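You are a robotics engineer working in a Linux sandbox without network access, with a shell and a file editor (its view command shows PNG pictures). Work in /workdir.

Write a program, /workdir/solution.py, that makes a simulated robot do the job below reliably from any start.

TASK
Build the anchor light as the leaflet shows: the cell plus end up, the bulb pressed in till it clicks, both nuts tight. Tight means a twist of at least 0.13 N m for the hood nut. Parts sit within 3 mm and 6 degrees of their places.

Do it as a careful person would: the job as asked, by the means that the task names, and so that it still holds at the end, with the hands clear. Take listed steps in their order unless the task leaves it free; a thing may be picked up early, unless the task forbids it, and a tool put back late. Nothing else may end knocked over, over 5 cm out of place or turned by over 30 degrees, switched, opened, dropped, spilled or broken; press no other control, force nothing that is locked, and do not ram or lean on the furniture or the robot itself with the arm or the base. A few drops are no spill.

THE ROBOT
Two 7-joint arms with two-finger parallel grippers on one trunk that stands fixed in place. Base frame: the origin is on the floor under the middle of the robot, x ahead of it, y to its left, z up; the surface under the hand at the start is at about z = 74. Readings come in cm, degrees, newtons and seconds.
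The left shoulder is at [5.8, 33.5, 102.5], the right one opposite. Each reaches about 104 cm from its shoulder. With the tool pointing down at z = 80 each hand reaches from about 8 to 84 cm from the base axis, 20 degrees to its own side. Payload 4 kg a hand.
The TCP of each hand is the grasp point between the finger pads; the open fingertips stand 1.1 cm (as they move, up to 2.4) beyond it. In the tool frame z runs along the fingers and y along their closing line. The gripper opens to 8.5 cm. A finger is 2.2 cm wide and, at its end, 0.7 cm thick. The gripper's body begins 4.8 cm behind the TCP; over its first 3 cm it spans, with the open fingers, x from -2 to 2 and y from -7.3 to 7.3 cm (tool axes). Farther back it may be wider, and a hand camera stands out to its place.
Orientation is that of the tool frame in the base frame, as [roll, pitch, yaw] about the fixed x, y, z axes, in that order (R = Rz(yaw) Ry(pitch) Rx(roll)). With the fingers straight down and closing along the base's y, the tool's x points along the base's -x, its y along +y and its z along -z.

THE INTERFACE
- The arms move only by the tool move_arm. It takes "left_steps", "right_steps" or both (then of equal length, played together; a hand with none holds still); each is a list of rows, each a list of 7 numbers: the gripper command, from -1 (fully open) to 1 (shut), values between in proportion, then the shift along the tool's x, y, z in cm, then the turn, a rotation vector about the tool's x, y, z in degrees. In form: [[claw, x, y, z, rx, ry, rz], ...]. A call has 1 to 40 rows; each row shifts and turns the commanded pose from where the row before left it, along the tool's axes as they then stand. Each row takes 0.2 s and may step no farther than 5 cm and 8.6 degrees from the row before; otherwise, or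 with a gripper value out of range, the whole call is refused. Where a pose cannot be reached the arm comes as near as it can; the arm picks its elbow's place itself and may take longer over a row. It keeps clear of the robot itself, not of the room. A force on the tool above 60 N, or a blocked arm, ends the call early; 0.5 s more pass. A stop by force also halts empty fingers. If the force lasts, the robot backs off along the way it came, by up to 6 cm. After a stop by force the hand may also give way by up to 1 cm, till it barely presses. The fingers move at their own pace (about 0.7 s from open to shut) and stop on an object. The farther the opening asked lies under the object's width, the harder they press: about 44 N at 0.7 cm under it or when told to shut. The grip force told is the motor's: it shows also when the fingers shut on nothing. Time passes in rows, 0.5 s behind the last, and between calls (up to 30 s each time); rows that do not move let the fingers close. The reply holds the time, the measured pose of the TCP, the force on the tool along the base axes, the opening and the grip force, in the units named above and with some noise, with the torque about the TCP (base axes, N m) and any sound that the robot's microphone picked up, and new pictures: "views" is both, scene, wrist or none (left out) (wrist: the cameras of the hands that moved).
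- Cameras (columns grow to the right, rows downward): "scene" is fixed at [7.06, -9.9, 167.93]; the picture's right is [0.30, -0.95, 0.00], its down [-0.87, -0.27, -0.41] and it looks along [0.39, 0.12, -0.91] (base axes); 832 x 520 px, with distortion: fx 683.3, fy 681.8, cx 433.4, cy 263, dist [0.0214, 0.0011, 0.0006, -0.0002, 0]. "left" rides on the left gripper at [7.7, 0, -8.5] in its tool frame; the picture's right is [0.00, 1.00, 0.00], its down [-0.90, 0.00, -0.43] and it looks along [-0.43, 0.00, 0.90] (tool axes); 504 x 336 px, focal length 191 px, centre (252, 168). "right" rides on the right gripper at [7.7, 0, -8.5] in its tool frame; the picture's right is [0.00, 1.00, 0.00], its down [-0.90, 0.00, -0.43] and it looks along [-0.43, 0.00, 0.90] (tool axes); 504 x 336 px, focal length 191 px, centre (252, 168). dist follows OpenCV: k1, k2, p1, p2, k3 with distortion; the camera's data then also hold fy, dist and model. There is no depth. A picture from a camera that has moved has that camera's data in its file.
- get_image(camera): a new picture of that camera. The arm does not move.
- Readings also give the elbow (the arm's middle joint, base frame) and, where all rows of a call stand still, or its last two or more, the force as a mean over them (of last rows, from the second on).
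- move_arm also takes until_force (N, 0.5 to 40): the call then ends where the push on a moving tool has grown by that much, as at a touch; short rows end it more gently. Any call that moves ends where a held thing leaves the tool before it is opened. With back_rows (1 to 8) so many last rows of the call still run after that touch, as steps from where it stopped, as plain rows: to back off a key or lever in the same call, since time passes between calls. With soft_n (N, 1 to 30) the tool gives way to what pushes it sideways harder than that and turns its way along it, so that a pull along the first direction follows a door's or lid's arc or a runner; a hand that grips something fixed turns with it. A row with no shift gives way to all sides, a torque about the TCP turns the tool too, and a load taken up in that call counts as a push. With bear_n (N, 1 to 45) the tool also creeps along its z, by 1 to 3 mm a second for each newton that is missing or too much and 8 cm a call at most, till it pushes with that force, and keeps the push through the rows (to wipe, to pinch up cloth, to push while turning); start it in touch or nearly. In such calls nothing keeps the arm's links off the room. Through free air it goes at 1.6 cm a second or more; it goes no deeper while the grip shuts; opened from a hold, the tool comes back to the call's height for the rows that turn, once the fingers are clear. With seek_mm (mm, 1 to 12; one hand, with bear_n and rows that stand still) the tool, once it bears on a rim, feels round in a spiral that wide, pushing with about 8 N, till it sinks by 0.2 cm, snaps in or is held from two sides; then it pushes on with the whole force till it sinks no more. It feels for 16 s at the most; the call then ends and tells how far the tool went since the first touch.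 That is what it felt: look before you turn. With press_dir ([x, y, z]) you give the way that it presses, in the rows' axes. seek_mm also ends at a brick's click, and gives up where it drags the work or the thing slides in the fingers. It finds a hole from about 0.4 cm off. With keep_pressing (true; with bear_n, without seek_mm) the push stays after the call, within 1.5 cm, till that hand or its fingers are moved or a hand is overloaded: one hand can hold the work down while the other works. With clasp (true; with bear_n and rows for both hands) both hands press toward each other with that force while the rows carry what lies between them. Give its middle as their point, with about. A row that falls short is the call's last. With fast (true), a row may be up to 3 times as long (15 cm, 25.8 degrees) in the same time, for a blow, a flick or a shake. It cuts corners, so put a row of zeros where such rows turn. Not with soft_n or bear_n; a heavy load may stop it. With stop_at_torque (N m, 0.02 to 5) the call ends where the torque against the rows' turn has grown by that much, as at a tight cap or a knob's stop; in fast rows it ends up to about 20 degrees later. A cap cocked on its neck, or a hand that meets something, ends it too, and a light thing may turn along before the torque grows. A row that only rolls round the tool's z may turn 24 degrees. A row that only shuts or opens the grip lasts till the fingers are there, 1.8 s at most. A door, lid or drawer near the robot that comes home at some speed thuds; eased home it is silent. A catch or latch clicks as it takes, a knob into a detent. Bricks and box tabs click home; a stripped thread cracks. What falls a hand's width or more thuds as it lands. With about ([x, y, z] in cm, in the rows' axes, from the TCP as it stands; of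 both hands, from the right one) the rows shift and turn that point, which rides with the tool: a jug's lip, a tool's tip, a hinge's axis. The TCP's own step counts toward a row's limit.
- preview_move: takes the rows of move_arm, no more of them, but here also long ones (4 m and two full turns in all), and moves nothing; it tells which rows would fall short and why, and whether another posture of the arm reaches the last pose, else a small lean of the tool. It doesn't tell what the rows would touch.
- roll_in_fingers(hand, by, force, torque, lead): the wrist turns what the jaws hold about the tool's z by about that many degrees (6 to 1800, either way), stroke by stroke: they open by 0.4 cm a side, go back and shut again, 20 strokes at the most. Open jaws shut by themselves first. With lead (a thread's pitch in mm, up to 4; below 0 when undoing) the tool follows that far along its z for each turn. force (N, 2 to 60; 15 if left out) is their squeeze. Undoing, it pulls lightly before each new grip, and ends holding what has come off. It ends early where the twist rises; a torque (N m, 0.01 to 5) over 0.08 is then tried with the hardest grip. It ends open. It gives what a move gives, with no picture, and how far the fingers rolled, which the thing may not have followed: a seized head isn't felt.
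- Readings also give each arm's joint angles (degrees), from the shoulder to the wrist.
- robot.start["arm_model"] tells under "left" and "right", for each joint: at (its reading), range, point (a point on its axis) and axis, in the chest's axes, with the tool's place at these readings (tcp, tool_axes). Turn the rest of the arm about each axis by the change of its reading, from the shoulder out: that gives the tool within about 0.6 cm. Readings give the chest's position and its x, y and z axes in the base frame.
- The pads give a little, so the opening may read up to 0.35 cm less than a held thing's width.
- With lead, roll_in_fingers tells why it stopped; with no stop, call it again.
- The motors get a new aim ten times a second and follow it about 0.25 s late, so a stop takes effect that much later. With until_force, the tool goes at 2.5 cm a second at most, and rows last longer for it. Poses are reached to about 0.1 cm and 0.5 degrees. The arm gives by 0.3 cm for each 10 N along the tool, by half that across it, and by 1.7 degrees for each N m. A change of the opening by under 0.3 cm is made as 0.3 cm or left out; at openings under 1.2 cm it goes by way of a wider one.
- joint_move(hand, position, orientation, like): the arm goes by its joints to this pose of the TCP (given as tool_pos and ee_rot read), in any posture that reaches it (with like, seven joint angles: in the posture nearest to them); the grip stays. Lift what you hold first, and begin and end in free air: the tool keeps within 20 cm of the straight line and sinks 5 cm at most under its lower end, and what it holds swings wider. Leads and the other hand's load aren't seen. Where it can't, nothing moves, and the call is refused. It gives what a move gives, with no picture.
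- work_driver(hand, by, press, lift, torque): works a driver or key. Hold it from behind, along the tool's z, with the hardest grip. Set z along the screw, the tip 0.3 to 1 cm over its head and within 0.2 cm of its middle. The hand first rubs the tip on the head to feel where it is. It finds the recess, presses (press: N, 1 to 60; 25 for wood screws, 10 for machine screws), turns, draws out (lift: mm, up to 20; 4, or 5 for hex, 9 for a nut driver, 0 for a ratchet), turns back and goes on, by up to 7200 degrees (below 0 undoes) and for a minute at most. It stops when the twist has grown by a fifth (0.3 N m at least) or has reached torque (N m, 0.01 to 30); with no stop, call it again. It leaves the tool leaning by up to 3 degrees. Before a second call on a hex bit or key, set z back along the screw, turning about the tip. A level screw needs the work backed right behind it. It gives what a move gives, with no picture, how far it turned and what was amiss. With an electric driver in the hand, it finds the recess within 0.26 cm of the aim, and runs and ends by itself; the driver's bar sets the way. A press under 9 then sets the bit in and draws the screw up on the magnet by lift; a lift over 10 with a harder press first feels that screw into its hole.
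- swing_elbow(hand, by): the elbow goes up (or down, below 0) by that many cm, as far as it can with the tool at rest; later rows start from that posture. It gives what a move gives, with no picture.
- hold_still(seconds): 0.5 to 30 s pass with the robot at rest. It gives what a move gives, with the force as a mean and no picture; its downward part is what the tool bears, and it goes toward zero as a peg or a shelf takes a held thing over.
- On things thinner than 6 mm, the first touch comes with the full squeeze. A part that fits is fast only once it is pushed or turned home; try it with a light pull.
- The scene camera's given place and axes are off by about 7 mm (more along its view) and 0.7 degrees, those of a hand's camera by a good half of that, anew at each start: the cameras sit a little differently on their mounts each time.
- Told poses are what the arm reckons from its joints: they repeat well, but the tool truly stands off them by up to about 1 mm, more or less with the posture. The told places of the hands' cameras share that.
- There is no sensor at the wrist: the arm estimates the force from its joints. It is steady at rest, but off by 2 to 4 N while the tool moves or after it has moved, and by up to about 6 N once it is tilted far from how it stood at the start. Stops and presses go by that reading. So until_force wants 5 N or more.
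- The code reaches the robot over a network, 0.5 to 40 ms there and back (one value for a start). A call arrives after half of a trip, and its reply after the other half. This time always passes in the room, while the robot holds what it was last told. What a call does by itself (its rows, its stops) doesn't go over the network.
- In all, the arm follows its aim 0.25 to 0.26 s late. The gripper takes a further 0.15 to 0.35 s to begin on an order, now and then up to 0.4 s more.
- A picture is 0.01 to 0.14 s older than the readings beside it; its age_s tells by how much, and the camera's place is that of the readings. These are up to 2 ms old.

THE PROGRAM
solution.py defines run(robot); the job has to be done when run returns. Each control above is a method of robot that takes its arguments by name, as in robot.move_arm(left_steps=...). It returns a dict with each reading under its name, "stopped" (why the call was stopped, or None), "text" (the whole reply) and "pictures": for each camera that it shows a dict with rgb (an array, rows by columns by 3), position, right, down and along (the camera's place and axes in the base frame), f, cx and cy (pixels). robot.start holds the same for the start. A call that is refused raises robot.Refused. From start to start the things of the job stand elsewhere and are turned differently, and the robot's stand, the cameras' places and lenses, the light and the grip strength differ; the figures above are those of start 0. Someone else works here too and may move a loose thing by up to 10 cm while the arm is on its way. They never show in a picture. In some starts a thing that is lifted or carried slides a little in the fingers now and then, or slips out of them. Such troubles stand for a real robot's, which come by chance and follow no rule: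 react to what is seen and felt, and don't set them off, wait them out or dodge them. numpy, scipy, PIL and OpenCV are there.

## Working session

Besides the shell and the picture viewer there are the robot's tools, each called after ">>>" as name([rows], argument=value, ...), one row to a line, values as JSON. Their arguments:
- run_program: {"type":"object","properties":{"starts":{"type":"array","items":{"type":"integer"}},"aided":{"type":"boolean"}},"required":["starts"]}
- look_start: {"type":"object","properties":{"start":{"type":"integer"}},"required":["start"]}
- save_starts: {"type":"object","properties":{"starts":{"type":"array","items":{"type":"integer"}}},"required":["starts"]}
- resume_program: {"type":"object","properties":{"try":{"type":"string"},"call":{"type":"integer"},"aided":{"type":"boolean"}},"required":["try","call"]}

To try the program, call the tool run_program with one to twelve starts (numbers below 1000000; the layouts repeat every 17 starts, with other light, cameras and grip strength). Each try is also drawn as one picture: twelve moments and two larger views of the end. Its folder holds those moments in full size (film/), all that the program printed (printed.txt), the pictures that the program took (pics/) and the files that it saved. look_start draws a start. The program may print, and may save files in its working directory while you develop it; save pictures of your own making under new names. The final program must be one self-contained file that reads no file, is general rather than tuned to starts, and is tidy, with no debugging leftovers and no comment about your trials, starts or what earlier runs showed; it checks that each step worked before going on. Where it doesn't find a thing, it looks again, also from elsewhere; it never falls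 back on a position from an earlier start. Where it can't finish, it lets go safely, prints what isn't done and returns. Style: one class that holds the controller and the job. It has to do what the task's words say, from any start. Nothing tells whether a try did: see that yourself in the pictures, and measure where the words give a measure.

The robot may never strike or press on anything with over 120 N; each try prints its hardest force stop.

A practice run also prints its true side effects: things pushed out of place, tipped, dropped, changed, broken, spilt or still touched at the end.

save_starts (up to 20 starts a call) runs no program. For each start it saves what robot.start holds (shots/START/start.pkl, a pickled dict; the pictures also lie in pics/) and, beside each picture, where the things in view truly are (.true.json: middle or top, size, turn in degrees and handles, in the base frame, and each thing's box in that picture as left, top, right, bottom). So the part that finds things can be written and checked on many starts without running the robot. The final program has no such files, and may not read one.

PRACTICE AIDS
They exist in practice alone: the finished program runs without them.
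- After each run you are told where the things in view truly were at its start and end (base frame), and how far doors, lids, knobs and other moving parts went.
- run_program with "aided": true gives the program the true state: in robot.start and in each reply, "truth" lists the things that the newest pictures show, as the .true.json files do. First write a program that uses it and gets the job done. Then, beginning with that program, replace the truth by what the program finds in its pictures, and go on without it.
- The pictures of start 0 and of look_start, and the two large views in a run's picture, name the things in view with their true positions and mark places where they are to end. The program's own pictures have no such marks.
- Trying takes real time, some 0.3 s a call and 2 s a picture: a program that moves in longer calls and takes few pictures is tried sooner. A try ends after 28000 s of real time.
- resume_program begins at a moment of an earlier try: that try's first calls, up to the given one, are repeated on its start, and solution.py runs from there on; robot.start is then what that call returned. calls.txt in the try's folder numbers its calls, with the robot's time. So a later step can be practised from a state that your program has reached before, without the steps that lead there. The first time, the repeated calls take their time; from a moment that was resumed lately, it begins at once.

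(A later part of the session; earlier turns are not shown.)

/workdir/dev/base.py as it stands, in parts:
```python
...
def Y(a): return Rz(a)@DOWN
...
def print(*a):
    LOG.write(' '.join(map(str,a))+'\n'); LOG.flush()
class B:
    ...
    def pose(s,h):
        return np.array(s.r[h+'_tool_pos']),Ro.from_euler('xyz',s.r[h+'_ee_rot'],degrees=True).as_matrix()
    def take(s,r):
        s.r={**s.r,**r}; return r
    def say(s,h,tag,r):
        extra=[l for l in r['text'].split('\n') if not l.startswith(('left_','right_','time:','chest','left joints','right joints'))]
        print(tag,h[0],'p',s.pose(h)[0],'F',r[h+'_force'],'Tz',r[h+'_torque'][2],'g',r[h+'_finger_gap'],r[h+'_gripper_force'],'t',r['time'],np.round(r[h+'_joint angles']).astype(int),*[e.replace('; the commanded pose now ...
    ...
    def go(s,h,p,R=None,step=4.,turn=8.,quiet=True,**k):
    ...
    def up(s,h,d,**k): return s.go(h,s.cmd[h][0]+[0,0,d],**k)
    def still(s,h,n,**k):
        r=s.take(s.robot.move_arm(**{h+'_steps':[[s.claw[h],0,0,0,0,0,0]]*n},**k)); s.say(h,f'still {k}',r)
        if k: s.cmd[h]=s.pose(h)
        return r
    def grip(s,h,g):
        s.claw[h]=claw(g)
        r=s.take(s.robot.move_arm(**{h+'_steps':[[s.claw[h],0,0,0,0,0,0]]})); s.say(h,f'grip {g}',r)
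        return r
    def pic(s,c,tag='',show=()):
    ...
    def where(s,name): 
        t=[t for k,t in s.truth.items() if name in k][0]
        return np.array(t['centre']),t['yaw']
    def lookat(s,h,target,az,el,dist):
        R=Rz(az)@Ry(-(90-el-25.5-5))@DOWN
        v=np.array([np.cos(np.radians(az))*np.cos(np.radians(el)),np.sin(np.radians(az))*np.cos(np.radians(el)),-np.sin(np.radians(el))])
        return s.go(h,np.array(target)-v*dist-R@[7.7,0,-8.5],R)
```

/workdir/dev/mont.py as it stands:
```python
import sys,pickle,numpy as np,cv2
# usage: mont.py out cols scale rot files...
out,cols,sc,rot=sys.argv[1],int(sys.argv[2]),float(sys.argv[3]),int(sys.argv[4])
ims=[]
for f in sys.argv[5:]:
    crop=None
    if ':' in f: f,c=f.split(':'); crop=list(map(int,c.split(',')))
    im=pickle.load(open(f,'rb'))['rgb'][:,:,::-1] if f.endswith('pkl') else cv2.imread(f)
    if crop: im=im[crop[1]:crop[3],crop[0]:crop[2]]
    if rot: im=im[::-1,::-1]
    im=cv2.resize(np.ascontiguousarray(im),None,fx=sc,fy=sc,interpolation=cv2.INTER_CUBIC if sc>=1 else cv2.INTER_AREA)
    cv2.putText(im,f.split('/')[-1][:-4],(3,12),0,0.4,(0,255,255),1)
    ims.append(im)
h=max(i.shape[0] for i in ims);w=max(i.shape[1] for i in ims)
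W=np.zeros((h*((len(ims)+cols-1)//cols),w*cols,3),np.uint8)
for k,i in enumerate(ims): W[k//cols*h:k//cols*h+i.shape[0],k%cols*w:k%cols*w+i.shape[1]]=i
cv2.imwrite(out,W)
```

>>> run_program(starts=[0], aided=true)

```text
start 0: the program ran to its end; ended at 62 s after 53 calls; force stops 0; side effects: none; picture: runs/005_start0/film.png
truly, at the start (base frame, cm): blue cell middle [34.6, 10.0, 77.9], turned 121.0 degrees; lamp deck middle [57.6, 7.5, 76.9], turned -1.0 degrees; ribbed lens middle [55.2, -22.7, 78.0], turned 166.0 degrees; lamp hood middle [57.1, -4.0, 76.7], turned 96.0 degrees; yellow bulb middle [36.9, 21.8, 74.9], turned 138.0 degrees; hood nut middle [35.2, -19.8, 75.9], turned -117.0 degrees; hood nut middle [60.2, -15.8, 75.9], turned 149.0 degrees; anchor light base middle [46.5, -5.0, 82.4], turned -90.0 degrees; anchor light kit board middle [46.5, -5.0, 74.8], turned -90.0 degrees; anchor light leaflet middle [76.0, -5.0, 87.3], turned -90.0 degrees
truly, at the end (base frame, cm): lamp deck middle [46.5, -5.1, 81.9], turned 91.0 degrees; ribbed lens middle [55.2, -22.7, 78.0], turned 166.0 degrees; lamp hood middle [57.1, -4.0, 76.7], turned 96.0 degrees; yellow bulb middle [36.9, 21.8, 74.9], turned 138.0 degrees; hood nut middle [35.2, -19.8, 75.9], turned -117.0 degrees; hood nut middle [60.2, -15.8, 75.9], turned 149.0 degrees; anchor light base middle [46.5, -5.0, 82.4], turned -90.0 degrees; anchor light kit board middle [46.5, -5.0, 74.8], turned -90.0 degrees
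```

```bash
cd /workdir; d=$(ls -d runs/* | tail -1); cat $d/log.txt; tail -2 $d/calls.txt;  python3 dev/mont.py /tmp/m.png 3 1.7 1 $(for f in $d/p0{04,07,08,09,10,11}*.pkl; do echo $f:110,30,400,290; done)
```

```text
   truth blue cell [34.6, 10.0, 77.9] 121.0 0 [74.9, 81.0]
grip 6 l p [34.56  9.98 87.96] F [0.6, 3.0, -1.5] Tz -0.01 g 6.04 0.0 t 6.8 [ 10  26 -38 115  22  46  59]
grip 0 l p [34.58 10.03 81.83] F [1.2, -0.8, -1.0] Tz 0.12 g 3.25 44.0 t 9.5 [ 15  33 -32 119  29  36  52]
go e[-0.05  0.02  0.31] l p [46.45 -4.98 82.31] F [-0.6, 1.0, 1.0] Tz 0.3 g 3.25 43.5 t 17.6 [ 26  51 -33  80  29  58  56] stopped in row 15 (left hand): force
grip 5 l p [46.45 -4.98 82.31] F [-0.6, 1.0, 0.8] Tz 0.29 g 4.96 0.0 t 18.9 [ 26  51 -33  80  29  58  56]
   truth blue cell [46.5, -5.0, 78.4] 121.0 0 [75.4, 81.5]
   truth anchor light base [46.5, -5.0, 82.4] -90.0 0 [74.9, 89.9]
   truth lamp deck [57.6, 7.5, 76.9] -1.0 0 [74.9, 78.9]
   truth lamp deck [57.6, 7.5, 76.9] -1.0 0 [74.9, 78.9]
   truth lamp deck [57.6, 7.5, 76.9] -1.0 0 [74.9, 78.9]
grip 0 l p [57.68  7.49 80.05] F [-0.9, 1.2, -0.4] Tz -0.06 g 2.39 43.9 t 30.6 [  8  56 -38  75  36  61 101]
   truth lamp deck [57.6, 7.4, 93.8] -1.0 0 [91.8, 95.8]
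   truth lamp deck [46.6, -5.1, 93.7] 90.0 0 [91.7, 95.7]
   truth lamp deck [46.6, -5.2, 90.9] 90.0 0 [88.9, 92.9]
go e[-0.04  0.01  2.06] l p [46.46 -4.99 85.06] F [-0.4, -0.8, 0.1] Tz 0.13 g 2.39 43.6 t 50.5 [ 32  46 -21  78  17  59   4] stopped in row 26 (left hand): force
   truth lamp deck [46.5, -5.1, 81.9] 91.0 0 [79.9, 83.9]
grip 4.5 l p [46.62 -5.04 85.06] F [0.3, -0.2, 1.5] Tz 0.12 g 4.48 0.0 t 53.6 [ 32  46 -21  78  17  60   5]
   truth lamp deck [46.5, -5.1, 81.9] 91.0 0 [79.9, 83.9]
   truth yellow bulb [36.9, 21.8, 74.9] 138.0 90 [73.6, 76.3]
52 61.9 s hold_still
53 61.9 s get_image
```

View /tmp/m.png

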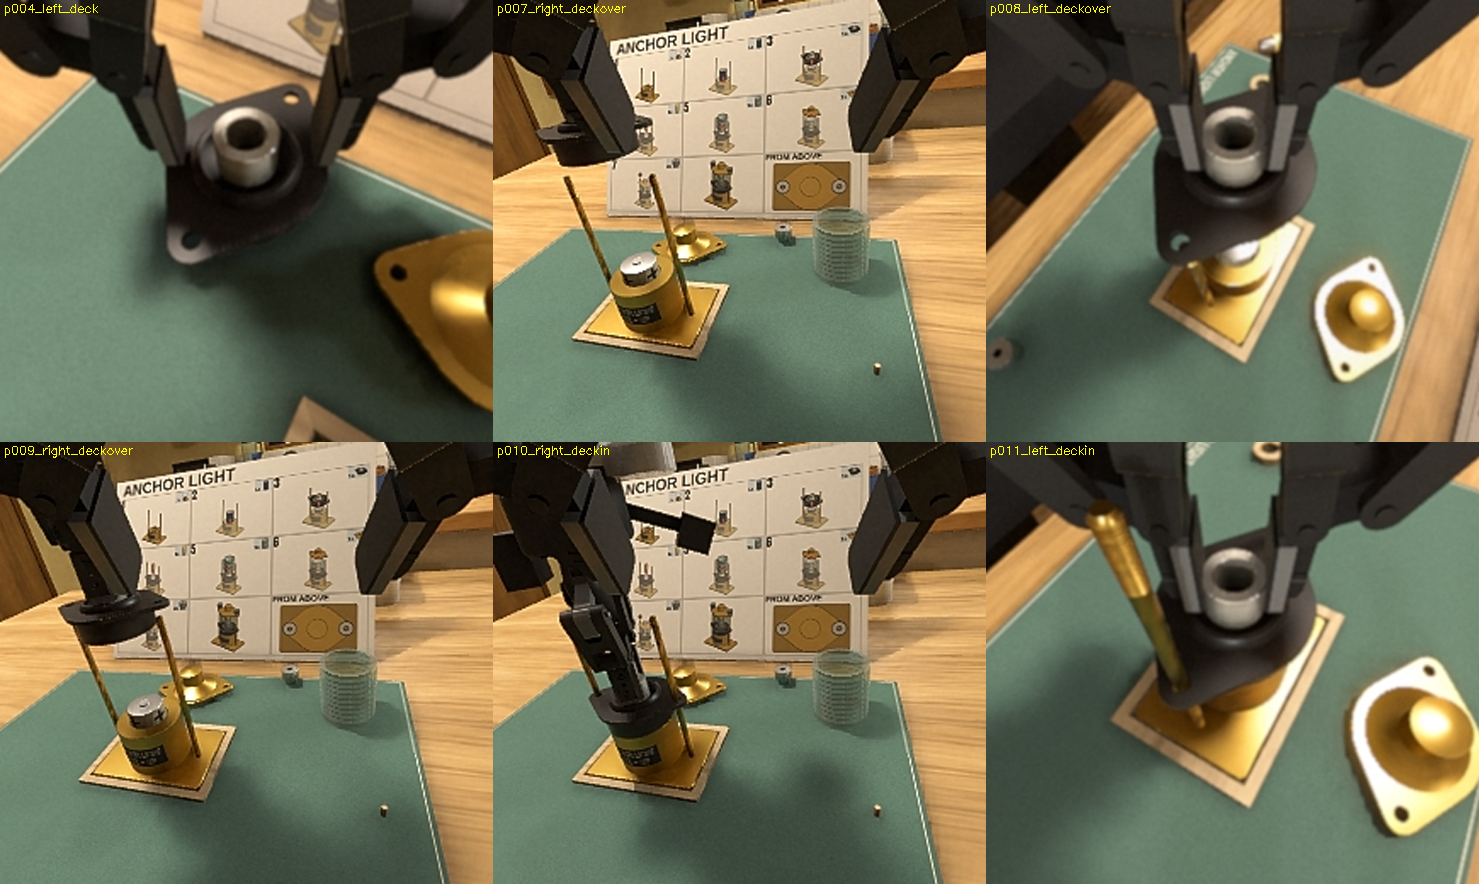

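```bash
cd /workdir; cat >> dev/base.py <<'E'
def az(a): return np.array([np.cos(np.radians(a)),np.sin(np.radians(a)),0])
def lean(a,al):
    z=-np.cos(np.radians(al))*np.array([0,0,1.])-np.sin(np.radians(al))*a
    x=-np.cos(np.radians(al))*a+np.sin(np.radians(al))*np.array([0,0,1.])
    return np.c_[x,np.cross(z,x),z]
L,R='left','right'; C=np.array([46.5,-5,0])
E
cat > dev/e4.py <<'E'
def run(robot):
    b=B(robot); b.pic(L,'bulb',['bulb']); c,yaw=b.where('bulb'); a=az(yaw-90); c[2]=74.95
    b.go(L,c+[0,0,4.5],Y(48)); b.pic(L,'bulb'); b.go(L,c+[0,0,4.5],Y(138)); b.pic(L,'bulb')
    al=55; Rg=lean(a,al); g=c+a*.9; d=0.0+2.35-0.35
    p=g-Rg[:,2]*d; p[2]+=0.2
    b.grip(L,4); b.go(L,p-Rg[:,2]*3+[0,0,4],Rg,quiet=False); b.go(L,p-Rg[:,2]*3); b.pic(L,'bulbpre'); b.go(L,p,step=.5,until_force=6); b.pic(L,'bulbpre');b.grip(L,1.6)
    p,Rg=b.pose(L); cin=Rg.T@(c-p); ain=Rg.T@a
    b.up(L,18); b.pic(L,'bulbheld',['bulb'])
    Rp=lean(az(20),-(90-al))
    print(Rp@ain)
    def at(z): return C+[0,0,z+2.35]-Rp@cin
    b.go(L,at(92),Rp,quiet=False); b.pic(L,'bulbover',['bulb'])
    b.go(L,at(84.6)); b.pic(L,'bulbover',['bulb'])
    b.go(R,[50,-30,95],Y(-30));b.lookat(R,[46.5,-5,86],70,25,22); b.pic(R,'bulbover')
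    b.go(L,at(81.5),step=.2,until_force=6); b.pic(R,'bulbin',['bulb']); b.pic(L,'bulbin')
    b.grip(L,3.2); b.pic(R,'bulbrel',['bulb']); b.go(L,b.cmd[L][0]-Rp[:,2]*6); b.up(L,4)
    b.go(L,C+[0,0,94],Y(90)); b.pic(L,'bulbtop',['bulb']); b.grip(L,0); 
    b.go(L,C+[0,0,87.5],step=.3,until_force=6); b.pic(R,'press',['bulb'])
    for f in (8,12,16,20,25,30,35):
        r=b.still(L,6,bear_n=f)
        if 'click' in r['text']: break
    b.pic(R,'pressed',['bulb']); b.up(L,5); b.pic(L,'pressed',['bulb','deck'])
E
cat dev/base.py dev/e4.py > solution.py
```

```text
(no output)
```

>>> resume_program(try="005_start0", call=52, aided=true)

```text
start 0: the program ran to its end; ended at 136 s after 59 calls; force stops 0; side effects: riding bulb is still touched; picture: runs/006_start0/film.png
truly, at the start (base frame, cm): blue cell middle [34.6, 10.0, 77.9], turned 121.0 degrees; lamp deck middle [57.6, 7.5, 76.9], turned -1.0 degrees; ribbed lens middle [55.2, -22.7, 78.0], turned 166.0 degrees; lamp hood middle [57.1, -4.0, 76.7], turned 96.0 degrees; yellow bulb middle [36.9, 21.8, 74.9], turned 138.0 degrees; hood nut middle [35.2, -19.8, 75.9], turned -117.0 degrees; hood nut middle [60.2, -15.8, 75.9], turned 149.0 degrees; anchor light base middle [46.5, -5.0, 82.4], turned -90.0 degrees; anchor light kit board middle [46.5, -5.0, 74.8], turned -90.0 degrees; anchor light leaflet middle [76.0, -5.0, 87.3], turned -90.0 degrees
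truly, at the end (base frame, cm): lamp deck middle [46.6, -5.0, 82.3], turned 90.0 degrees; ribbed lens middle [55.2, -22.7, 78.0], turned 166.0 degrees; lamp hood middle [57.1, -4.0, 76.7], turned 96.0 degrees; yellow bulb middle [47.0, -4.6, 85.1], turned 156.0 degrees; hood nut middle [35.2, -19.8, 75.9], turned -117.0 degrees; hood nut middle [60.2, -15.8, 75.9], turned 149.0 degrees; anchor light base middle [46.5, -5.0, 82.4], turned -90.0 degrees; anchor light kit board middle [46.5, -5.0, 74.8], turned -90.0 degrees; anchor light leaflet middle [76.0, -5.0, 87.3], turned -90.0 degrees
```

```bash
cd /workdir; d=$(ls -d runs/* | tail -1); cat $d/log.txt; tail -1 $d/calls.txt;  python3 dev/mont.py /tmp/m.png 4 2 1 $(for f in $d/p0{02,04,07,08,09,11,12,14}*.pkl; do echo $f:150,70,355,260; done)
```

```text
   truth yellow bulb [36.9, 21.8, 74.9] 138.0 90 [73.6, 76.3]
grip 4 l p [36.95 21.79 79.46] F [0.2, -0.3, -0.7] Tz -0.01 g 4.01 0.0 t 72.2 [ 16  29  -6 128   7  23  15]
go e[-0.01 -0.    0.04] l p [40.23 25.51 82.06] F [-1.3, -0.1, -1.3] Tz 0.11 g 4.01 0.1 t 77.3 [-41  71 -54  89  10  77 122]
go e[-0.03 -0.04  0.1 ] l p [38.57 23.65 76.4 ] F [-0.5, 1.5, 0.1] Tz 0.2 g 4.01 0.0 t 80.7 [-40  76 -52  92  13  69 122]
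grip 1.6 l p [38.59 23.66 76.31] F [-0.7, 2.0, -0.7] Tz 0.3 g 1.88 16.8 t 82.8 [-40  76 -51  92  13  69 123]
   truth yellow bulb [36.9, 21.7, 93.0] 137.0 90 [91.6, 94.3]
[-0.  0.  1.]
go e[ 0.06 -0.11 -0.15] l p [45.29 -5.59 96.71] F [-0.6, 1.8, -0.5] Tz -0.09 g 1.88 17.4 t 89.8 [ 42  38 -35  86  59  75  65]
   truth yellow bulb [46.6, -5.1, 94.2] 155.0 1 [91.8, 96.6]
   truth yellow bulb [46.6, -5.1, 86.8] 155.0 1 [84.4, 89.1]
go e[ 0.04 -0.06  1.01] l p [45.27 -5.54 87.37] F [0.7, 0.8, 1.2] Tz 0.09 g 1.88 16.7 t 106.2 [ 44  45 -31  93  66  66  53] stopped in row 13 (left hand): force
   truth yellow bulb [46.6, -5.1, 84.9] 155.0 1 [82.5, 87.3]
grip 3.2 l p [45.25 -5.53 87.51] F [-0.6, 2.6, 0.8] Tz -0.1 g 3.19 0.0 t 110.1 [ 45  45 -31  92  65  67  54]
   truth yellow bulb [46.6, -5.1, 84.6] 157.0 0 [82.2, 86.9]
   truth yellow bulb [46.6, -5.1, 84.6] 157.0 0 [82.2, 86.9]
grip 0 l p [44.32 -6.22 93.71] F [-34.9, -4.0, -1.0] Tz -2.98 g 0.0 35.5 t 118.4 [ 29  40 -34  77  26  68  33]
go e[-2.02 -1.31  5.89] l p [44.48 -6.31 93.39] F [-0.1, 0.7, -1.6] Tz -0.06 g 0.0 34.4 t 119.8 [ 28  39 -34  78  26  66  33] stopped in row 5 (left hand): force (hand on the other arm)
   truth yellow bulb [46.6, -5.1, 84.6] 157.0 0 [82.2, 86.9]
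still {'bear_n': 8} l p [44.45 -6.26 91.9 ] F [-0.9, 1.8, 2.0] Tz 0.17 g 0.0 35.2 t 122.6 [ 28  40 -33  79  26  64  33]
still {'bear_n': 12} l p [44.58 -6.29 90.33] F [-2.6, 2.0, 1.6] Tz 0.07 g 0.0 35.4 t 124.3 [ 28  41 -33  80  27  62  32]
still {'bear_n': 16} l p [44.91 -6.32 88.84] F [0.8, 3.6, 6.5] Tz 0.06 g 0.0 35.0 t 126.0 [ 28  42 -32  82  27  59  32]
still {'bear_n': 20} l p [45.21 -6.43 87.36] F [0.1, 6.3, 10.5] Tz 0.2 g 0.0 35.3 t 127.7 [ 26  43 -33  83  27  56  32]
still {'bear_n': 25} l p [45.36 -6.54 86.26] F [-0.5, 7.3, 20.4] Tz 0.1 g 0.0 33.4 t 129.4 [ 26  44 -33  85  27  53  32]
still {'bear_n': 30} l p [45.43 -6.62 86.22] F [-2.9, 10.9, 31.2] Tz 0.35 g 0.0 33.4 t 131.1 [ 27  44 -32  84  28  54  32]
still {'bear_n': 35} l p [45.44 -6.62 86.21] F [-3.6, 11.8, 34.3] Tz 0.36 g 0.0 33.9 t 132.8 [ 27  44 -32  84  28  54  31]
   truth yellow bulb [46.6, -4.9, 84.6] -178.0 1 [82.2, 87.0]
   truth lamp deck [46.6, -5.0, 82.3] 90.0 8 [79.5, 85.1]
   truth yellow bulb [47.0, -4.6, 85.1] 156.0 12 [82.6, 87.7]
111 135.7 s get_image
```

View /tmp/m.png

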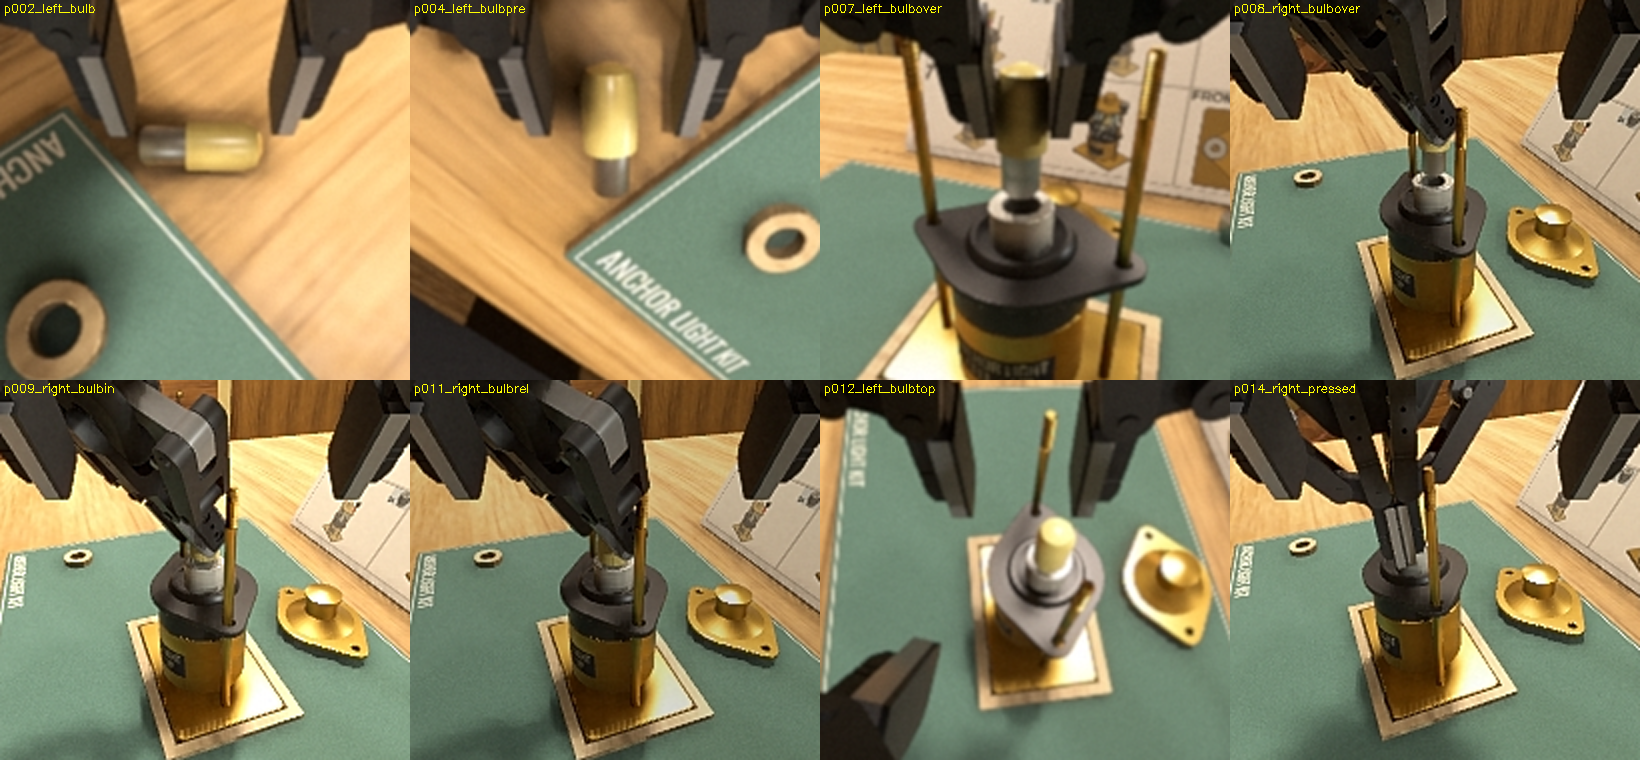

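```bash
cd /workdir; cat > dev/e4.py <<'E'
def run(robot):
    b=B(robot); b.pic(L,'bulb',['bulb']); c,yaw=b.where('bulb'); a=az(yaw-90); c[2]=74.95
    al=55; Rg=lean(a,al); g=c+a*.9; d=0.0+2.35-0.35
    p=g-Rg[:,2]*d; p[2]+=0.2
    b.grip(L,4); b.go(L,p-Rg[:,2]*3+[0,0,4],Rg); b.go(L,p-Rg[:,2]*3); b.go(L,p,step=.5,until_force=6);b.grip(L,1.6)
    p,Rg=b.pose(L); cin=Rg.T@(c-p); ain=Rg.T@a
    b.up(L,18)
    Rp=lean(az(20),-(90-al))
    def at(z): return C+[0,0,z+2.35]-Rp@cin
    b.go(L,at(92),Rp)
    b.go(L,at(84.6)); b.pic(L,'bulbover',['bulb'])
    b.go(L,at(81.5),step=.2,until_force=6); b.pic(L,'bulbin',['bulb'])
    b.grip(L,3.2); b.go(L,b.cmd[L][0]-Rp[:,2]*6); b.up(L,4)
    b.go(L,C+[0,0,94],Y(90)); b.pic(L,'bulbtop',['bulb']); b.grip(L,0); 
    b.go(L,C+[0,0,87.5],step=.3,until_force=6); b.pic('scene','press',['bulb'])
    for f in (8,12,16,20,25,30,35):
        r=b.still(L,6,bear_n=f)
        if 'click' in r['text']: break
    b.up(L,5); b.pic(L,'pressed',['bulb','deck'])
    b.go(L,[40,40,102],Y(30))
    b.go(R,[52,-22,92],Y(-60)); b.pic(R,'lens',['lens']); c,_=b.where('lens')
    b.go(R,[c[0],c[1],86]); b.pic(R,'lens',['lens']); c,_=b.where('lens')
    b.go(R,[c[0],c[1],81.3]); b.pic(R,'lens'); b.grip(R,5.2); b.up(R,17); b.pic(R,'lensheld',['lens'])
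    b.go(R,C+[0,0,98.3],Y(-70)); b.go(R,C+[0,0,94]); b.pic(R,'lensover',['lens'])
    b.go(R,C+[0,0,87.5],step=.4,until_force=6); b.pic(R,'lensin',['lens']); b.grip(R,7); b.up(R,8); b.pic(R,'lensdone',['lens','hood'])
    c,yaw=b.where('hood'); g=yaw-90-90
    b.go(R,[c[0],c[1],95],Y(g)); b.grip(R,4.5); b.go(R,[c[0],c[1],84]); b.pic(R,'hood',['hood']); c,yaw=b.where('hood'); g=yaw-90-90
    b.go(R,[c[0],c[1],79.6],Y(g)); b.pic(R,'hood'); b.grip(R,0); b.up(R,17); b.pic(R,'hoodheld',['hood'])
    b.go(R,C+[0,0,96.6],Y(-90)); b.go(R,C+[0,0,95]); b.pic(R,'hoodover',['hood'])
    b.go(R,C+[0,0,91],step=.3,until_force=6); b.pic(R,'hoodin',['hood']); b.grip(R,4); b.up(R,4); b.pic(R,'hooddone',['hood','lens'])
    b.go(R,[35.2,-19.8,96],Y(-90)); b.go(R,[35.2,-19.8,82]); b.pic(R,'nut',['nut'])
    c=np.array(min([t['centre'] for t in b.seen if 'nut' in t['name']]))
    b.go(R,[c[0],c[1],78.0]); b.grip(R,0); b.up(R,18); b.pic(R,'nutheld',['nut'])
    b.go(R,C+[0,-4.1,96]); b.go(R,C+[0,-4.1,94]); b.pic(R,'nutover',['nut'])
    b.go(R,C+[0,-4.1,91.5],step=.2,until_force=5); b.pic(R,'nuton',['nut'])
E
cat dev/base.py dev/e4.py > solution.py
```

```text
(no output)
```

>>> resume_program(try="005_start0", call=52, aided=true)

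```text
start 0: the program ran to its end; ended at 174 s after 99 calls; force stops 0; side effects: riding base is still touched; picture: runs/007_start0/film.png
truly, at the start (base frame, cm): blue cell middle [34.6, 10.0, 77.9], turned 121.0 degrees; lamp deck middle [57.6, 7.5, 76.9], turned -1.0 degrees; ribbed lens middle [55.2, -22.7, 78.0], turned 166.0 degrees; lamp hood middle [57.1, -4.0, 76.7], turned 96.0 degrees; yellow bulb middle [36.9, 21.8, 74.9], turned 138.0 degrees; hood nut middle [35.2, -19.8, 75.9], turned -117.0 degrees; hood nut middle [60.2, -15.8, 75.9], turned 149.0 degrees; anchor light base middle [46.5, -5.0, 82.4], turned -90.0 degrees; anchor light kit board middle [46.5, -5.0, 74.8], turned -90.0 degrees; anchor light leaflet middle [76.0, -5.0, 87.3], turned -90.0 degrees
truly, at the end (base frame, cm): lamp deck middle [46.6, -5.1, 81.9], turned 90.0 degrees; ribbed lens middle [54.7, -22.8, 78.0], turned 163.0 degrees; lamp hood middle [46.5, -5.0, 88.6], turned 90.0 degrees; yellow bulb middle [46.6, -5.1, 84.5], turned 158.0 degrees; hood nut middle [36.5, -18.5, 75.9], turned -40.0 degrees; hood nut middle [60.2, -15.8, 75.9], turned 149.0 degrees; anchor light base middle [46.5, -5.1, 82.4], turned -90.0 degrees; anchor light kit board middle [46.5, -5.0, 74.8], turned -90.0 degrees; anchor light leaflet middle [76.0, -5.0, 87.3], turned -90.0 degrees
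```

```bash
cd /workdir; d=$(ls -d runs/* | tail -1); cat $d/log.txt | grep -v '^grip [34]'; tail -1 $d/calls.txt;  python3 dev/mont.py /tmp/m.png 4 2 1 $(for f in $d/p0{08,09,10,12,14,16,21,22}*.pkl; do echo $f:150,90,355,280; done)
```

```text
   truth yellow bulb [36.9, 21.8, 74.9] 138.0 90 [73.6, 76.3]
go e[ 0.08 -0.03  0.09] l p [38.68 23.66 76.39] F [-1.0, 1.0, 0.9] Tz 0.3 g 4.01 0.0 t 70.9 [-35  71 -42  92   4  68 132]
grip 1.6 l p [38.69 23.66 76.39] F [-0.9, 1.0, 0.9] Tz 0.3 g 1.88 17.0 t 72.2 [-35  71 -42  92   4  68 131]
   truth yellow bulb [46.6, -5.0, 86.9] 156.0 2 [84.5, 89.3]
go e[-0.05  0.04  0.79] l p [45.14 -5.53 87.23] F [-0.3, 2.4, 3.2] Tz -0.08 g 1.88 17.3 t 83.5 [ 48  43 -24  93  62  63  55] stopped in row 15 (left hand): force
   truth yellow bulb [46.5, -5.0, 84.6] 156.0 1 [82.2, 87.0]
   truth yellow bulb [46.6, -5.0, 84.6] 158.0 0 [82.2, 86.9]
grip 0 l p [46.51 -5.04 94.06] F [-1.2, -1.0, -0.9] Tz -0.04 g 0.0 35.0 t 93.7 [ 29  41 -26  71  18  72  35]
go e[ 0.08 -0.01  1.76] l p [46.58 -5.01 89.26] F [2.5, 0.3, 0.7] Tz 0.03 g 0.0 33.9 t 98.0 [ 30  44 -25  75  19  66  34] stopped in row 19 (left hand): force
   truth yellow bulb [46.5, -5.0, 84.6] 158.0 1 [82.2, 87.0]
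still {'bear_n': 8} l p [46.6  -5.03 89.25] F [0.3, 1.9, 7.4] Tz 0.11 g 0.0 33.6 t 100.7 [ 30  44 -25  75  19  65  34]
still {'bear_n': 12} l p [46.59 -5.07 89.22] F [0.2, 2.7, 11.8] Tz 0.1 g 0.0 34.0 t 102.4 [ 30  44 -25  75  19  65  33]
still {'bear_n': 16} l p [46.62 -5.17 89.19] F [-0.2, 3.0, 16.0] Tz 0.1 g 0.0 33.9 t 104.1 [ 30  44 -25  75  19  65  33]
still {'bear_n': 20} l p [46.61 -5.07 89.11] F [-2.5, 4.4, 20.6] Tz 0.07 g 0.0 34.1 t 105.8 [ 30  44 -25  76  19  65  33] heard: snap
still {'bear_n': 25} l p [46.62 -5.09 89.11] F [-3.5, 5.6, 25.3] Tz 0.08 g 0.0 33.9 t 107.5 [ 30  44 -25  76  19  64  33]
still {'bear_n': 30} l p [46.62 -5.09 89.11] F [-3.8, 5.4, 29.5] Tz 0.07 g 0.0 33.7 t 109.2 [ 30  44 -25  76  19  64  33]
still {'bear_n': 35} l p [46.63 -5.1  89.11] F [-4.8, 6.6, 34.2] Tz 0.07 g 0.0 33.9 t 110.9 [ 30  43 -25  76  19  64  33]
   truth lamp deck [46.6, -5.1, 81.9] 90.0 0 [79.9, 83.9]
   truth yellow bulb [46.6, -5.1, 84.5] 158.0 0 [82.1, 86.8]
   truth ribbed lens [55.2, -22.7, 78.0] 166.0 0 [74.9, 81.1]
   truth ribbed lens [55.2, -22.7, 78.0] 166.0 0 [74.9, 81.1]
grip 5.2 r p [ 55.18 -22.74  81.31] F [-1.0, 0.9, 0.3] Tz -0.04 g 5.4 16.9 t 124.2 [-11  48 -38  92  36  53  80]
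go e[ 0.02  0.   -4.43] r p [ 55.22 -22.7   93.87] F [0.1, 0.0, 1.1] Tz -0.14 g 5.07 0.0 t 125.6 [-14  39 -45  83  29  70  85] stopped in row 4 (right hand): the held thing left the tool; the commanded pose is now the measured one
   truth ribbed lens [54.7, -22.8, 78.0] 163.0 0 [74.9, 81.1]
   truth ribbed lens [54.7, -22.8, 78.0] 163.0 0 [74.9, 81.1]
go e[0.   0.04 0.02] r p [46.5  -4.96 87.52] F [-0.5, -0.2, 1.9] Tz 0.08 g 5.07 0.1 t 134.2 [ 11  41 -39  90  29  59  52]
   truth ribbed lens [54.7, -22.8, 78.0] 163.0 0 [74.9, 81.1]
grip 7 r p [46.5  -4.96 87.53] F [-0.6, -0.3, 1.9] Tz 0.1 g 6.99 0.1 t 136.3 [ 11  41 -39  90  29  59  51]
   truth ribbed lens [54.7, -22.8, 78.0] 163.0 0 [74.9, 81.1]
   truth lamp hood [57.1, -4.0, 76.7] 96.0 0 [74.9, 78.5]
   truth hood nut [35.2, -19.8, 75.9] -117.0 0 [74.9, 76.9]
   truth hood nut [60.2, -15.8, 75.9] 149.0 0 [74.9, 76.9]
   truth lamp hood [57.1, -4.0, 76.7] 96.0 0 [74.9, 78.5]
   truth hood nut [35.2, -19.8, 75.9] -117.0 0 [74.9, 76.9]
   truth hood nut [60.2, -15.8, 75.9] 149.0 0 [74.9, 76.9]
grip 0 r p [57.11 -4.05 79.62] F [-1.3, 0.5, 0.4] Tz -0.05 g 2.89 43.6 t 145.7 [ 13  56 -33  73  32  60  46]
   truth lamp hood [57.1, -4.0, 93.7] 96.0 0 [91.9, 95.5]
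   truth hood nut [35.2, -19.8, 75.9] -117.0 0 [74.9, 76.9]
   truth hood nut [60.2, -15.8, 75.9] 149.0 0 [74.9, 76.9]
   truth lamp hood [46.5, -5.0, 92.0] 90.0 0 [90.2, 93.9]
   truth hood nut [35.2, -19.8, 75.9] -117.0 0 [74.9, 76.9]
   truth hood nut [60.2, -15.8, 75.9] 149.0 0 [74.9, 76.9]
go e[-0.04 -0.04  0.54] r p [46.46 -5.04 91.54] F [-0.9, 0.9, 0.1] Tz -0.01 g 2.89 43.9 t 154.5 [ 12  37 -37  88  24  64  36] stopped in row 14 (right hand): force
   truth lamp hood [46.5, -5.0, 88.6] 90.0 0 [86.8, 90.4]
   truth hood nut [35.2, -19.8, 75.9] -117.0 0 [74.9, 76.9]
   truth hood nut [60.2, -15.8, 75.9] 149.0 0 [74.9, 76.9]
   truth ribbed lens [54.7, -22.8, 78.0] 163.0 0 [74.9, 81.1]
   truth lamp hood [46.5, -5.0, 88.6] 90.0 0 [86.8, 90.4]
   truth hood nut [35.2, -19.8, 75.9] -117.0 0 [74.9, 76.9]
   truth hood nut [60.2, -15.8, 75.9] 149.0 0 [74.9, 76.9]
   truth hood nut [35.2, -19.8, 75.9] -117.0 0 [74.9, 76.9]
   truth hood nut [60.2, -15.8, 75.9] 149.0 0 [74.9, 76.9]
grip 0 r p [ 35.24 -19.81  77.94] F [-0.8, -0.7, 0.6] Tz -0.09 g 1.96 44.1 t 164.3 [  6  34 -24 129  34  24  32]
go e[ 0.01 -0.04 -5.32] r p [ 35.21 -19.84  90.68] F [-0.5, 0.4, 0.6] Tz -0.01 g 0.0 33.4 t 165.5 [ -9  18 -41 120  16  48  49] stopped in row 4 (right hand): the held thing left the tool; the commanded pose is now the measured one
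   truth hood nut [36.5, -18.5, 75.9] -40.0 90 [74.5, 77.2]
   truth hood nut [60.2, -15.8, 75.9] 149.0 0 [74.9, 76.9]
   truth hood nut [36.5, -18.5, 75.9] -40.0 90 [74.5, 77.2]
   truth hood nut [60.2, -15.8, 75.9] 149.0 0 [74.9, 76.9]
go e[ 0.   -0.06  0.77] r p [46.5  -9.16 92.27] F [-0.5, -0.8, 1.7] Tz 0.09 g 0.0 32.8 t 172.8 [  7  34 -36  92  22  62  40] stopped in row 12 (right hand): force
   truth hood nut [36.5, -18.5, 75.9] -40.0 90 [74.5, 77.2]
   truth hood nut [60.2, -15.8, 75.9] 149.0 0 [74.9, 76.9]
151 173.8 s get_image
```

View /tmp/m.png

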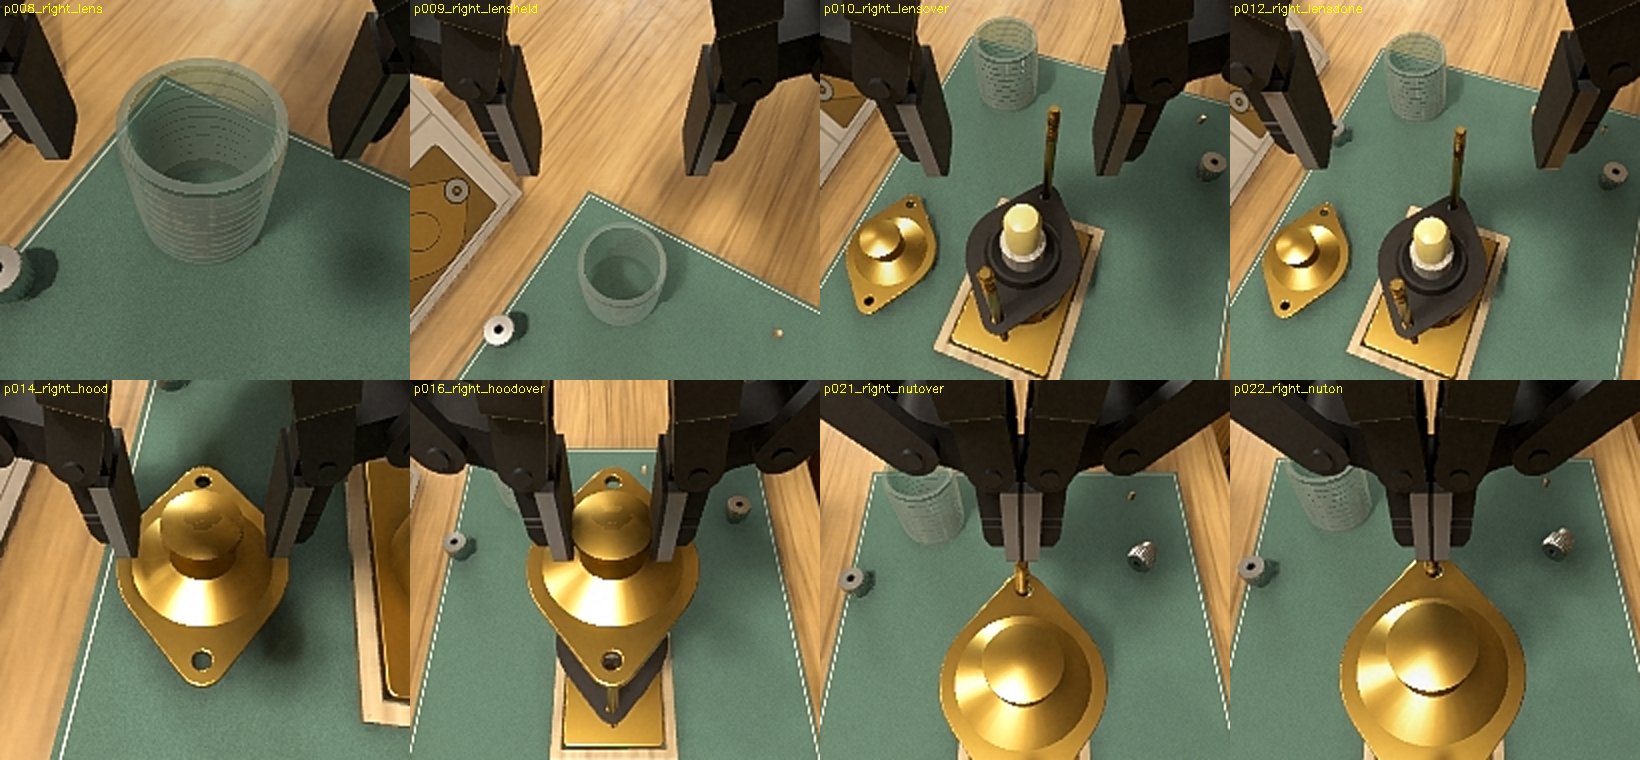

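```bash
cd /workdir; sed -n 36,52p runs/007_start0/calls.txt | tr '\n' ';'; sed -i 's/if any(k in t\[.name.\] for k in show)/if any(t["name"].endswith(k) for k in show)/; s/t=\[t for k,t in s.truth.items() if name in k\]\[0\]/t=[t for k,t in s.truth.items() if k.endswith(name)][0]/' dev/base.py; grep -n "110.9\|11[0-9]\.[0-9] s" runs/007_start0/calls.txt
```

```text
36 42.8 s move_arm;37 43.8 s hold_still;38 43.8 s get_image;39 44.8 s hold_still;40 44.8 s get_image;41 50.5 s move_arm;42 51.5 s hold_still;43 51.5 s get_image;44 52.5 s hold_still;45 52.5 s get_image;46 53.6 s move_arm;47 55.4 s move_arm;48 56.5 s hold_still;49 56.5 s get_image;50 58.9 s move_arm;51 60.9 s move_arm;52 61.9 s hold_still;84:84 110.9 s move_arm
85:85 111.8 s move_arm
86:86 112.8 s hold_still
87:87 112.8 s get_image
88:88 115.8 s move_arm
89:89 117.7 s move_arm
90:90 118.7 s hold_still
91:91 118.7 s get_image
92:92 119.8 s move_arm
```

```bash
cd /workdir; cat > dev/e5.py <<'E'
def pick(b,h,name,z,yawf,opening,shut,near=None):
    def find():
        ts=[t for t in b.seen if t['name'].endswith(name) and t['centre'][2]<82]
        t=min(ts,key=lambda t:np.hypot(*(np.array(t['centre'][:2])-near))); return np.array(t['centre']),t['yaw'],t['tilt']
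    for k in range(4):
        b.grip(h,opening); b.go(h,[*near,95]); b.pic(h,name); c,yaw,tilt=find()
        b.go(h,[c[0],c[1],z+4],Y(yawf(yaw))); b.pic(h,name,[name]); c,yaw,tilt=find()
        b.go(h,[c[0],c[1],z],Y(yawf(yaw))); b.grip(h,shut)
        r=b.up(h,5,step=.5)
        if not r['stopped']: r=b.up(h,12,step=2)
        if not r['stopped']: return
def run(robot):
    b=B(robot)
    pick(b,R,'lens',81.3,lambda y:-60,8.5,5.1,[55,-22.5])
    b.go(R,C+[0,0,98.3],Y(-70),step=2); b.go(R,C+[0,0,94]); b.pic(R,'lensover',['lens'])
    b.go(R,C+[0,0,87.5],step=.4,until_force=6); b.pic(R,'lensin',['lens']); b.grip(R,7); b.up(R,8); b.pic(R,'lensdone',['lens'])
    pick(b,R,'hood',79.6,lambda y:y-180,4.5,0,[57,-4])
    b.go(R,C+[0,0,96.6],Y(-90),step=2); b.go(R,C+[0,0,95]); b.pic(R,'hoodover',['hood'])
    b.go(R,C+[0,0,91],step=.3,until_force=6); b.pic(R,'hoodin',['hood']); b.grip(R,4); b.up(R,4); b.pic(R,'hooddone',['hood','lens'])
    pick(b,R,'nut',78.0,lambda y:-90,4.5,0,[35,-20])
    b.go(R,C+[0,-4.1,96],step=2); b.go(R,C+[0,-4.1,94]); b.pic(R,'nutover',['nut'])
    b.go(R,C+[0,-4.1,91.5],step=.2,until_force=5); b.pic(R,'nuton',['nut'])
    for i in range(3):
        r=b.take(robot.roll_in_fingers(hand=R,by=720,torque=.18,lead=1.0)); b.say(R,'roll',r); b.pic(R,'rolled',['nut'])
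E
cat dev/base.py dev/e5.py > solution.py
```

```text
(no output)
```

>>> resume_program(try="007_start0", call=88, aided=true)

```text
start 0: the program ran to its end; ended at 235 s after 82 calls; force stops 0; side effects: none; picture: runs/008_start0/film.png
truly, at the start (base frame, cm): blue cell middle [34.6, 10.0, 77.9], turned 121.0 degrees; lamp deck middle [57.6, 7.5, 76.9], turned -1.0 degrees; ribbed lens middle [55.2, -22.7, 78.0], turned 166.0 degrees; lamp hood middle [57.1, -4.0, 76.7], turned 96.0 degrees; yellow bulb middle [36.9, 21.8, 74.9], turned 138.0 degrees; hood nut middle [35.2, -19.8, 75.9], turned -117.0 degrees; hood nut middle [60.2, -15.8, 75.9], turned 149.0 degrees; anchor light base middle [46.5, -5.0, 82.4], turned -90.0 degrees; anchor light kit board middle [46.5, -5.0, 74.8], turned -90.0 degrees; anchor light leaflet middle [76.0, -5.0, 87.3], turned -90.0 degrees
truly, at the end (base frame, cm): lamp deck middle [46.6, -5.1, 81.9], turned 90.0 degrees; ribbed lens middle [46.6, -5.0, 85.2], turned 155.0 degrees; lamp hood middle [46.6, -5.0, 89.6], turned 90.0 degrees; yellow bulb middle [46.6, -5.1, 84.5], turned 157.0 degrees; hood nut middle [50.9, -16.2, 75.9], turned 149.0 degrees; hood nut middle [60.2, -15.8, 75.9], turned 148.0 degrees; anchor light base middle [46.5, -5.1, 82.4], turned -90.0 degrees; anchor light kit board middle [46.5, -5.0, 74.8], turned -90.0 degrees; anchor light leaflet middle [76.0, -5.0, 87.3], turned -90.0 degrees
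```

```bash
cd /workdir; d=$(ls -d runs/* | tail -1); cat $d/log.txt | grep -v '^grip [3478]' | grep -v 60.2; tail -1 $d/calls.txt; ls $d | grep pkl | tr '\n' ' ';  python3 dev/mont.py /tmp/m.png 4 2 1 $(for f in $d/p0*{lensover,lensin,lensdone,hoodover,hooddone,nutover,nuton}.pkl $(ls $d/p0*rolled.pkl | tail -1); do echo $f:150,90,355,280; done)
```

```text
   truth ribbed lens [55.2, -22.7, 78.0] 166.0 0 [74.9, 81.1]
grip 5.1 r p [ 55.18 -22.73  81.34] F [0.3, 0.5, 0.2] Tz -0.1 g 5.4 17.1 t 127.0 [-11  48 -39  92  36  53  79]
   truth ribbed lens [46.5, -5.0, 90.6] 155.0 0 [87.5, 93.7]
go e[ 0.05 -0.04  1.02] r p [46.55 -5.04 88.52] F [-0.5, -0.7, 0.7] Tz -0.05 g 5.4 16.6 t 140.9 [ 11  40 -40  90  29  60  52] stopped in row 16 (right hand): force
   truth ribbed lens [46.6, -5.0, 85.2] 155.0 0 [82.1, 88.3]
   truth ribbed lens [46.6, -5.0, 85.2] 155.0 0 [82.1, 88.3]
   truth lamp hood [57.1, -4.0, 76.7] 96.0 0 [74.9, 78.5]
grip 0 r p [57.03 -4.05 79.55] F [-0.4, 0.1, 0.4] Tz -0.09 g 2.89 43.8 t 155.1 [ 13  56 -33  72  31  60  46]
   truth lamp hood [46.5, -5.0, 92.1] 90.0 0 [90.2, 93.9]
go e[0.   0.   1.46] r p [46.5  -5.   92.46] F [0.7, 0.3, 2.0] Tz 0.13 g 2.89 44.1 t 165.6 [ 13  36 -36  86  22  65  37] stopped in row 11 (right hand): force
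   truth lamp hood [46.5, -5.0, 89.6] 90.0 0 [87.8, 91.4]
   truth ribbed lens [46.6, -5.0, 85.2] 155.0 0 [82.1, 88.3]
   truth lamp hood [46.5, -5.0, 89.6] 90.0 0 [87.8, 91.4]
   truth hood nut [43.4, -23.8, 75.9] -114.0 0 [74.9, 76.9]
grip 0 r p [ 43.28 -23.65  78.08] F [-1.0, 3.4, 0.2] Tz -0.04 g 1.99 44.1 t 179.4 [ -4  38 -26 117  31  31  46]
go e[ -0.09   0.02 -11.79] r p [ 43.31 -23.78  83.21] F [0.5, 1.6, -0.7] Tz -0.17 g 0.0 35.5 t 183.1 [ -9  32 -31 115  26  39  51] stopped in row 1 (right hand): the held thing left the tool; the commanded pose is now the measured one
   truth hood nut [44.4, -18.9, 75.9] -102.0 90 [74.5, 77.2]
grip 0 r p [ 44.39 -18.87  77.99] F [-0.7, -0.2, 0.1] Tz -0.07 g 1.99 43.5 t 191.9 [  2  40 -26 113  31  34  41]
   truth hood nut [46.5, -9.2, 91.9] -89.0 90 [90.6, 93.3]
go e[-0.02 -0.06  1.53] r p [46.48 -9.16 93.03] F [0.1, 1.1, 1.4] Tz 0.1 g 1.99 43.8 t 201.7 [  8  33 -35  91  20  63  42] stopped in row 8 (right hand): force
   truth hood nut [46.5, -9.2, 90.9] -89.0 90 [89.5, 92.3]
roll r p [46.55 -9.03 92.86] F [-0.7, 0.2, -0.8] Tz -0.04 g 0.0 35.3 t 227.5 [ 41  28  16  92  -9  60 -22] heard: thud fingers rolled: 270.0 strokes: 2 stopped: the grip shut on nothing
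   truth hood nut [50.9, -16.2, 75.9] 149.0 90 [74.5, 77.2]
roll r p [46.55 -9.03 92.86] F [-0.8, 0.1, -0.8] Tz -0.05 g 0.0 35.6 t 230.5 [ 41  28  16  92  -9  60 -22] fingers rolled: 0.0 strokes: 0 stopped: the jaws are shut, and hold nothing
   truth hood nut [50.9, -16.2, 75.9] 149.0 90 [74.5, 77.2]
roll r p [46.55 -9.03 92.86] F [-0.8, 0.2, -0.7] Tz -0.05 g 0.0 35.6 t 233.5 [ 41  28  16  92  -9  60 -22] fingers rolled: 0.0 strokes: 0 stopped: the jaws are shut, and hold nothing
   truth hood nut [50.9, -16.2, 75.9] 149.0 90 [74.5, 77.2]
170 234.5 s get_image
p000_right_lens.pkl p001_right_lens.pkl p002_right_lensover.pkl p003_right_lensin.pkl p004_right_lensdone.pkl p005_right_hood.pkl p006_right_hood.pkl p007_right_hoodover.pkl p008_right_hoodin.pkl p009_right_hooddone.pkl p010_right_nut.pkl p011_right_nut.pkl p012_right_nut.pkl p013_right_nut.pkl p014_right_nutover.pkl p015_right_nuton.pkl p016_right_rolled.pkl p017_right_rolled.pkl p018_right_rolled.pkl 
```

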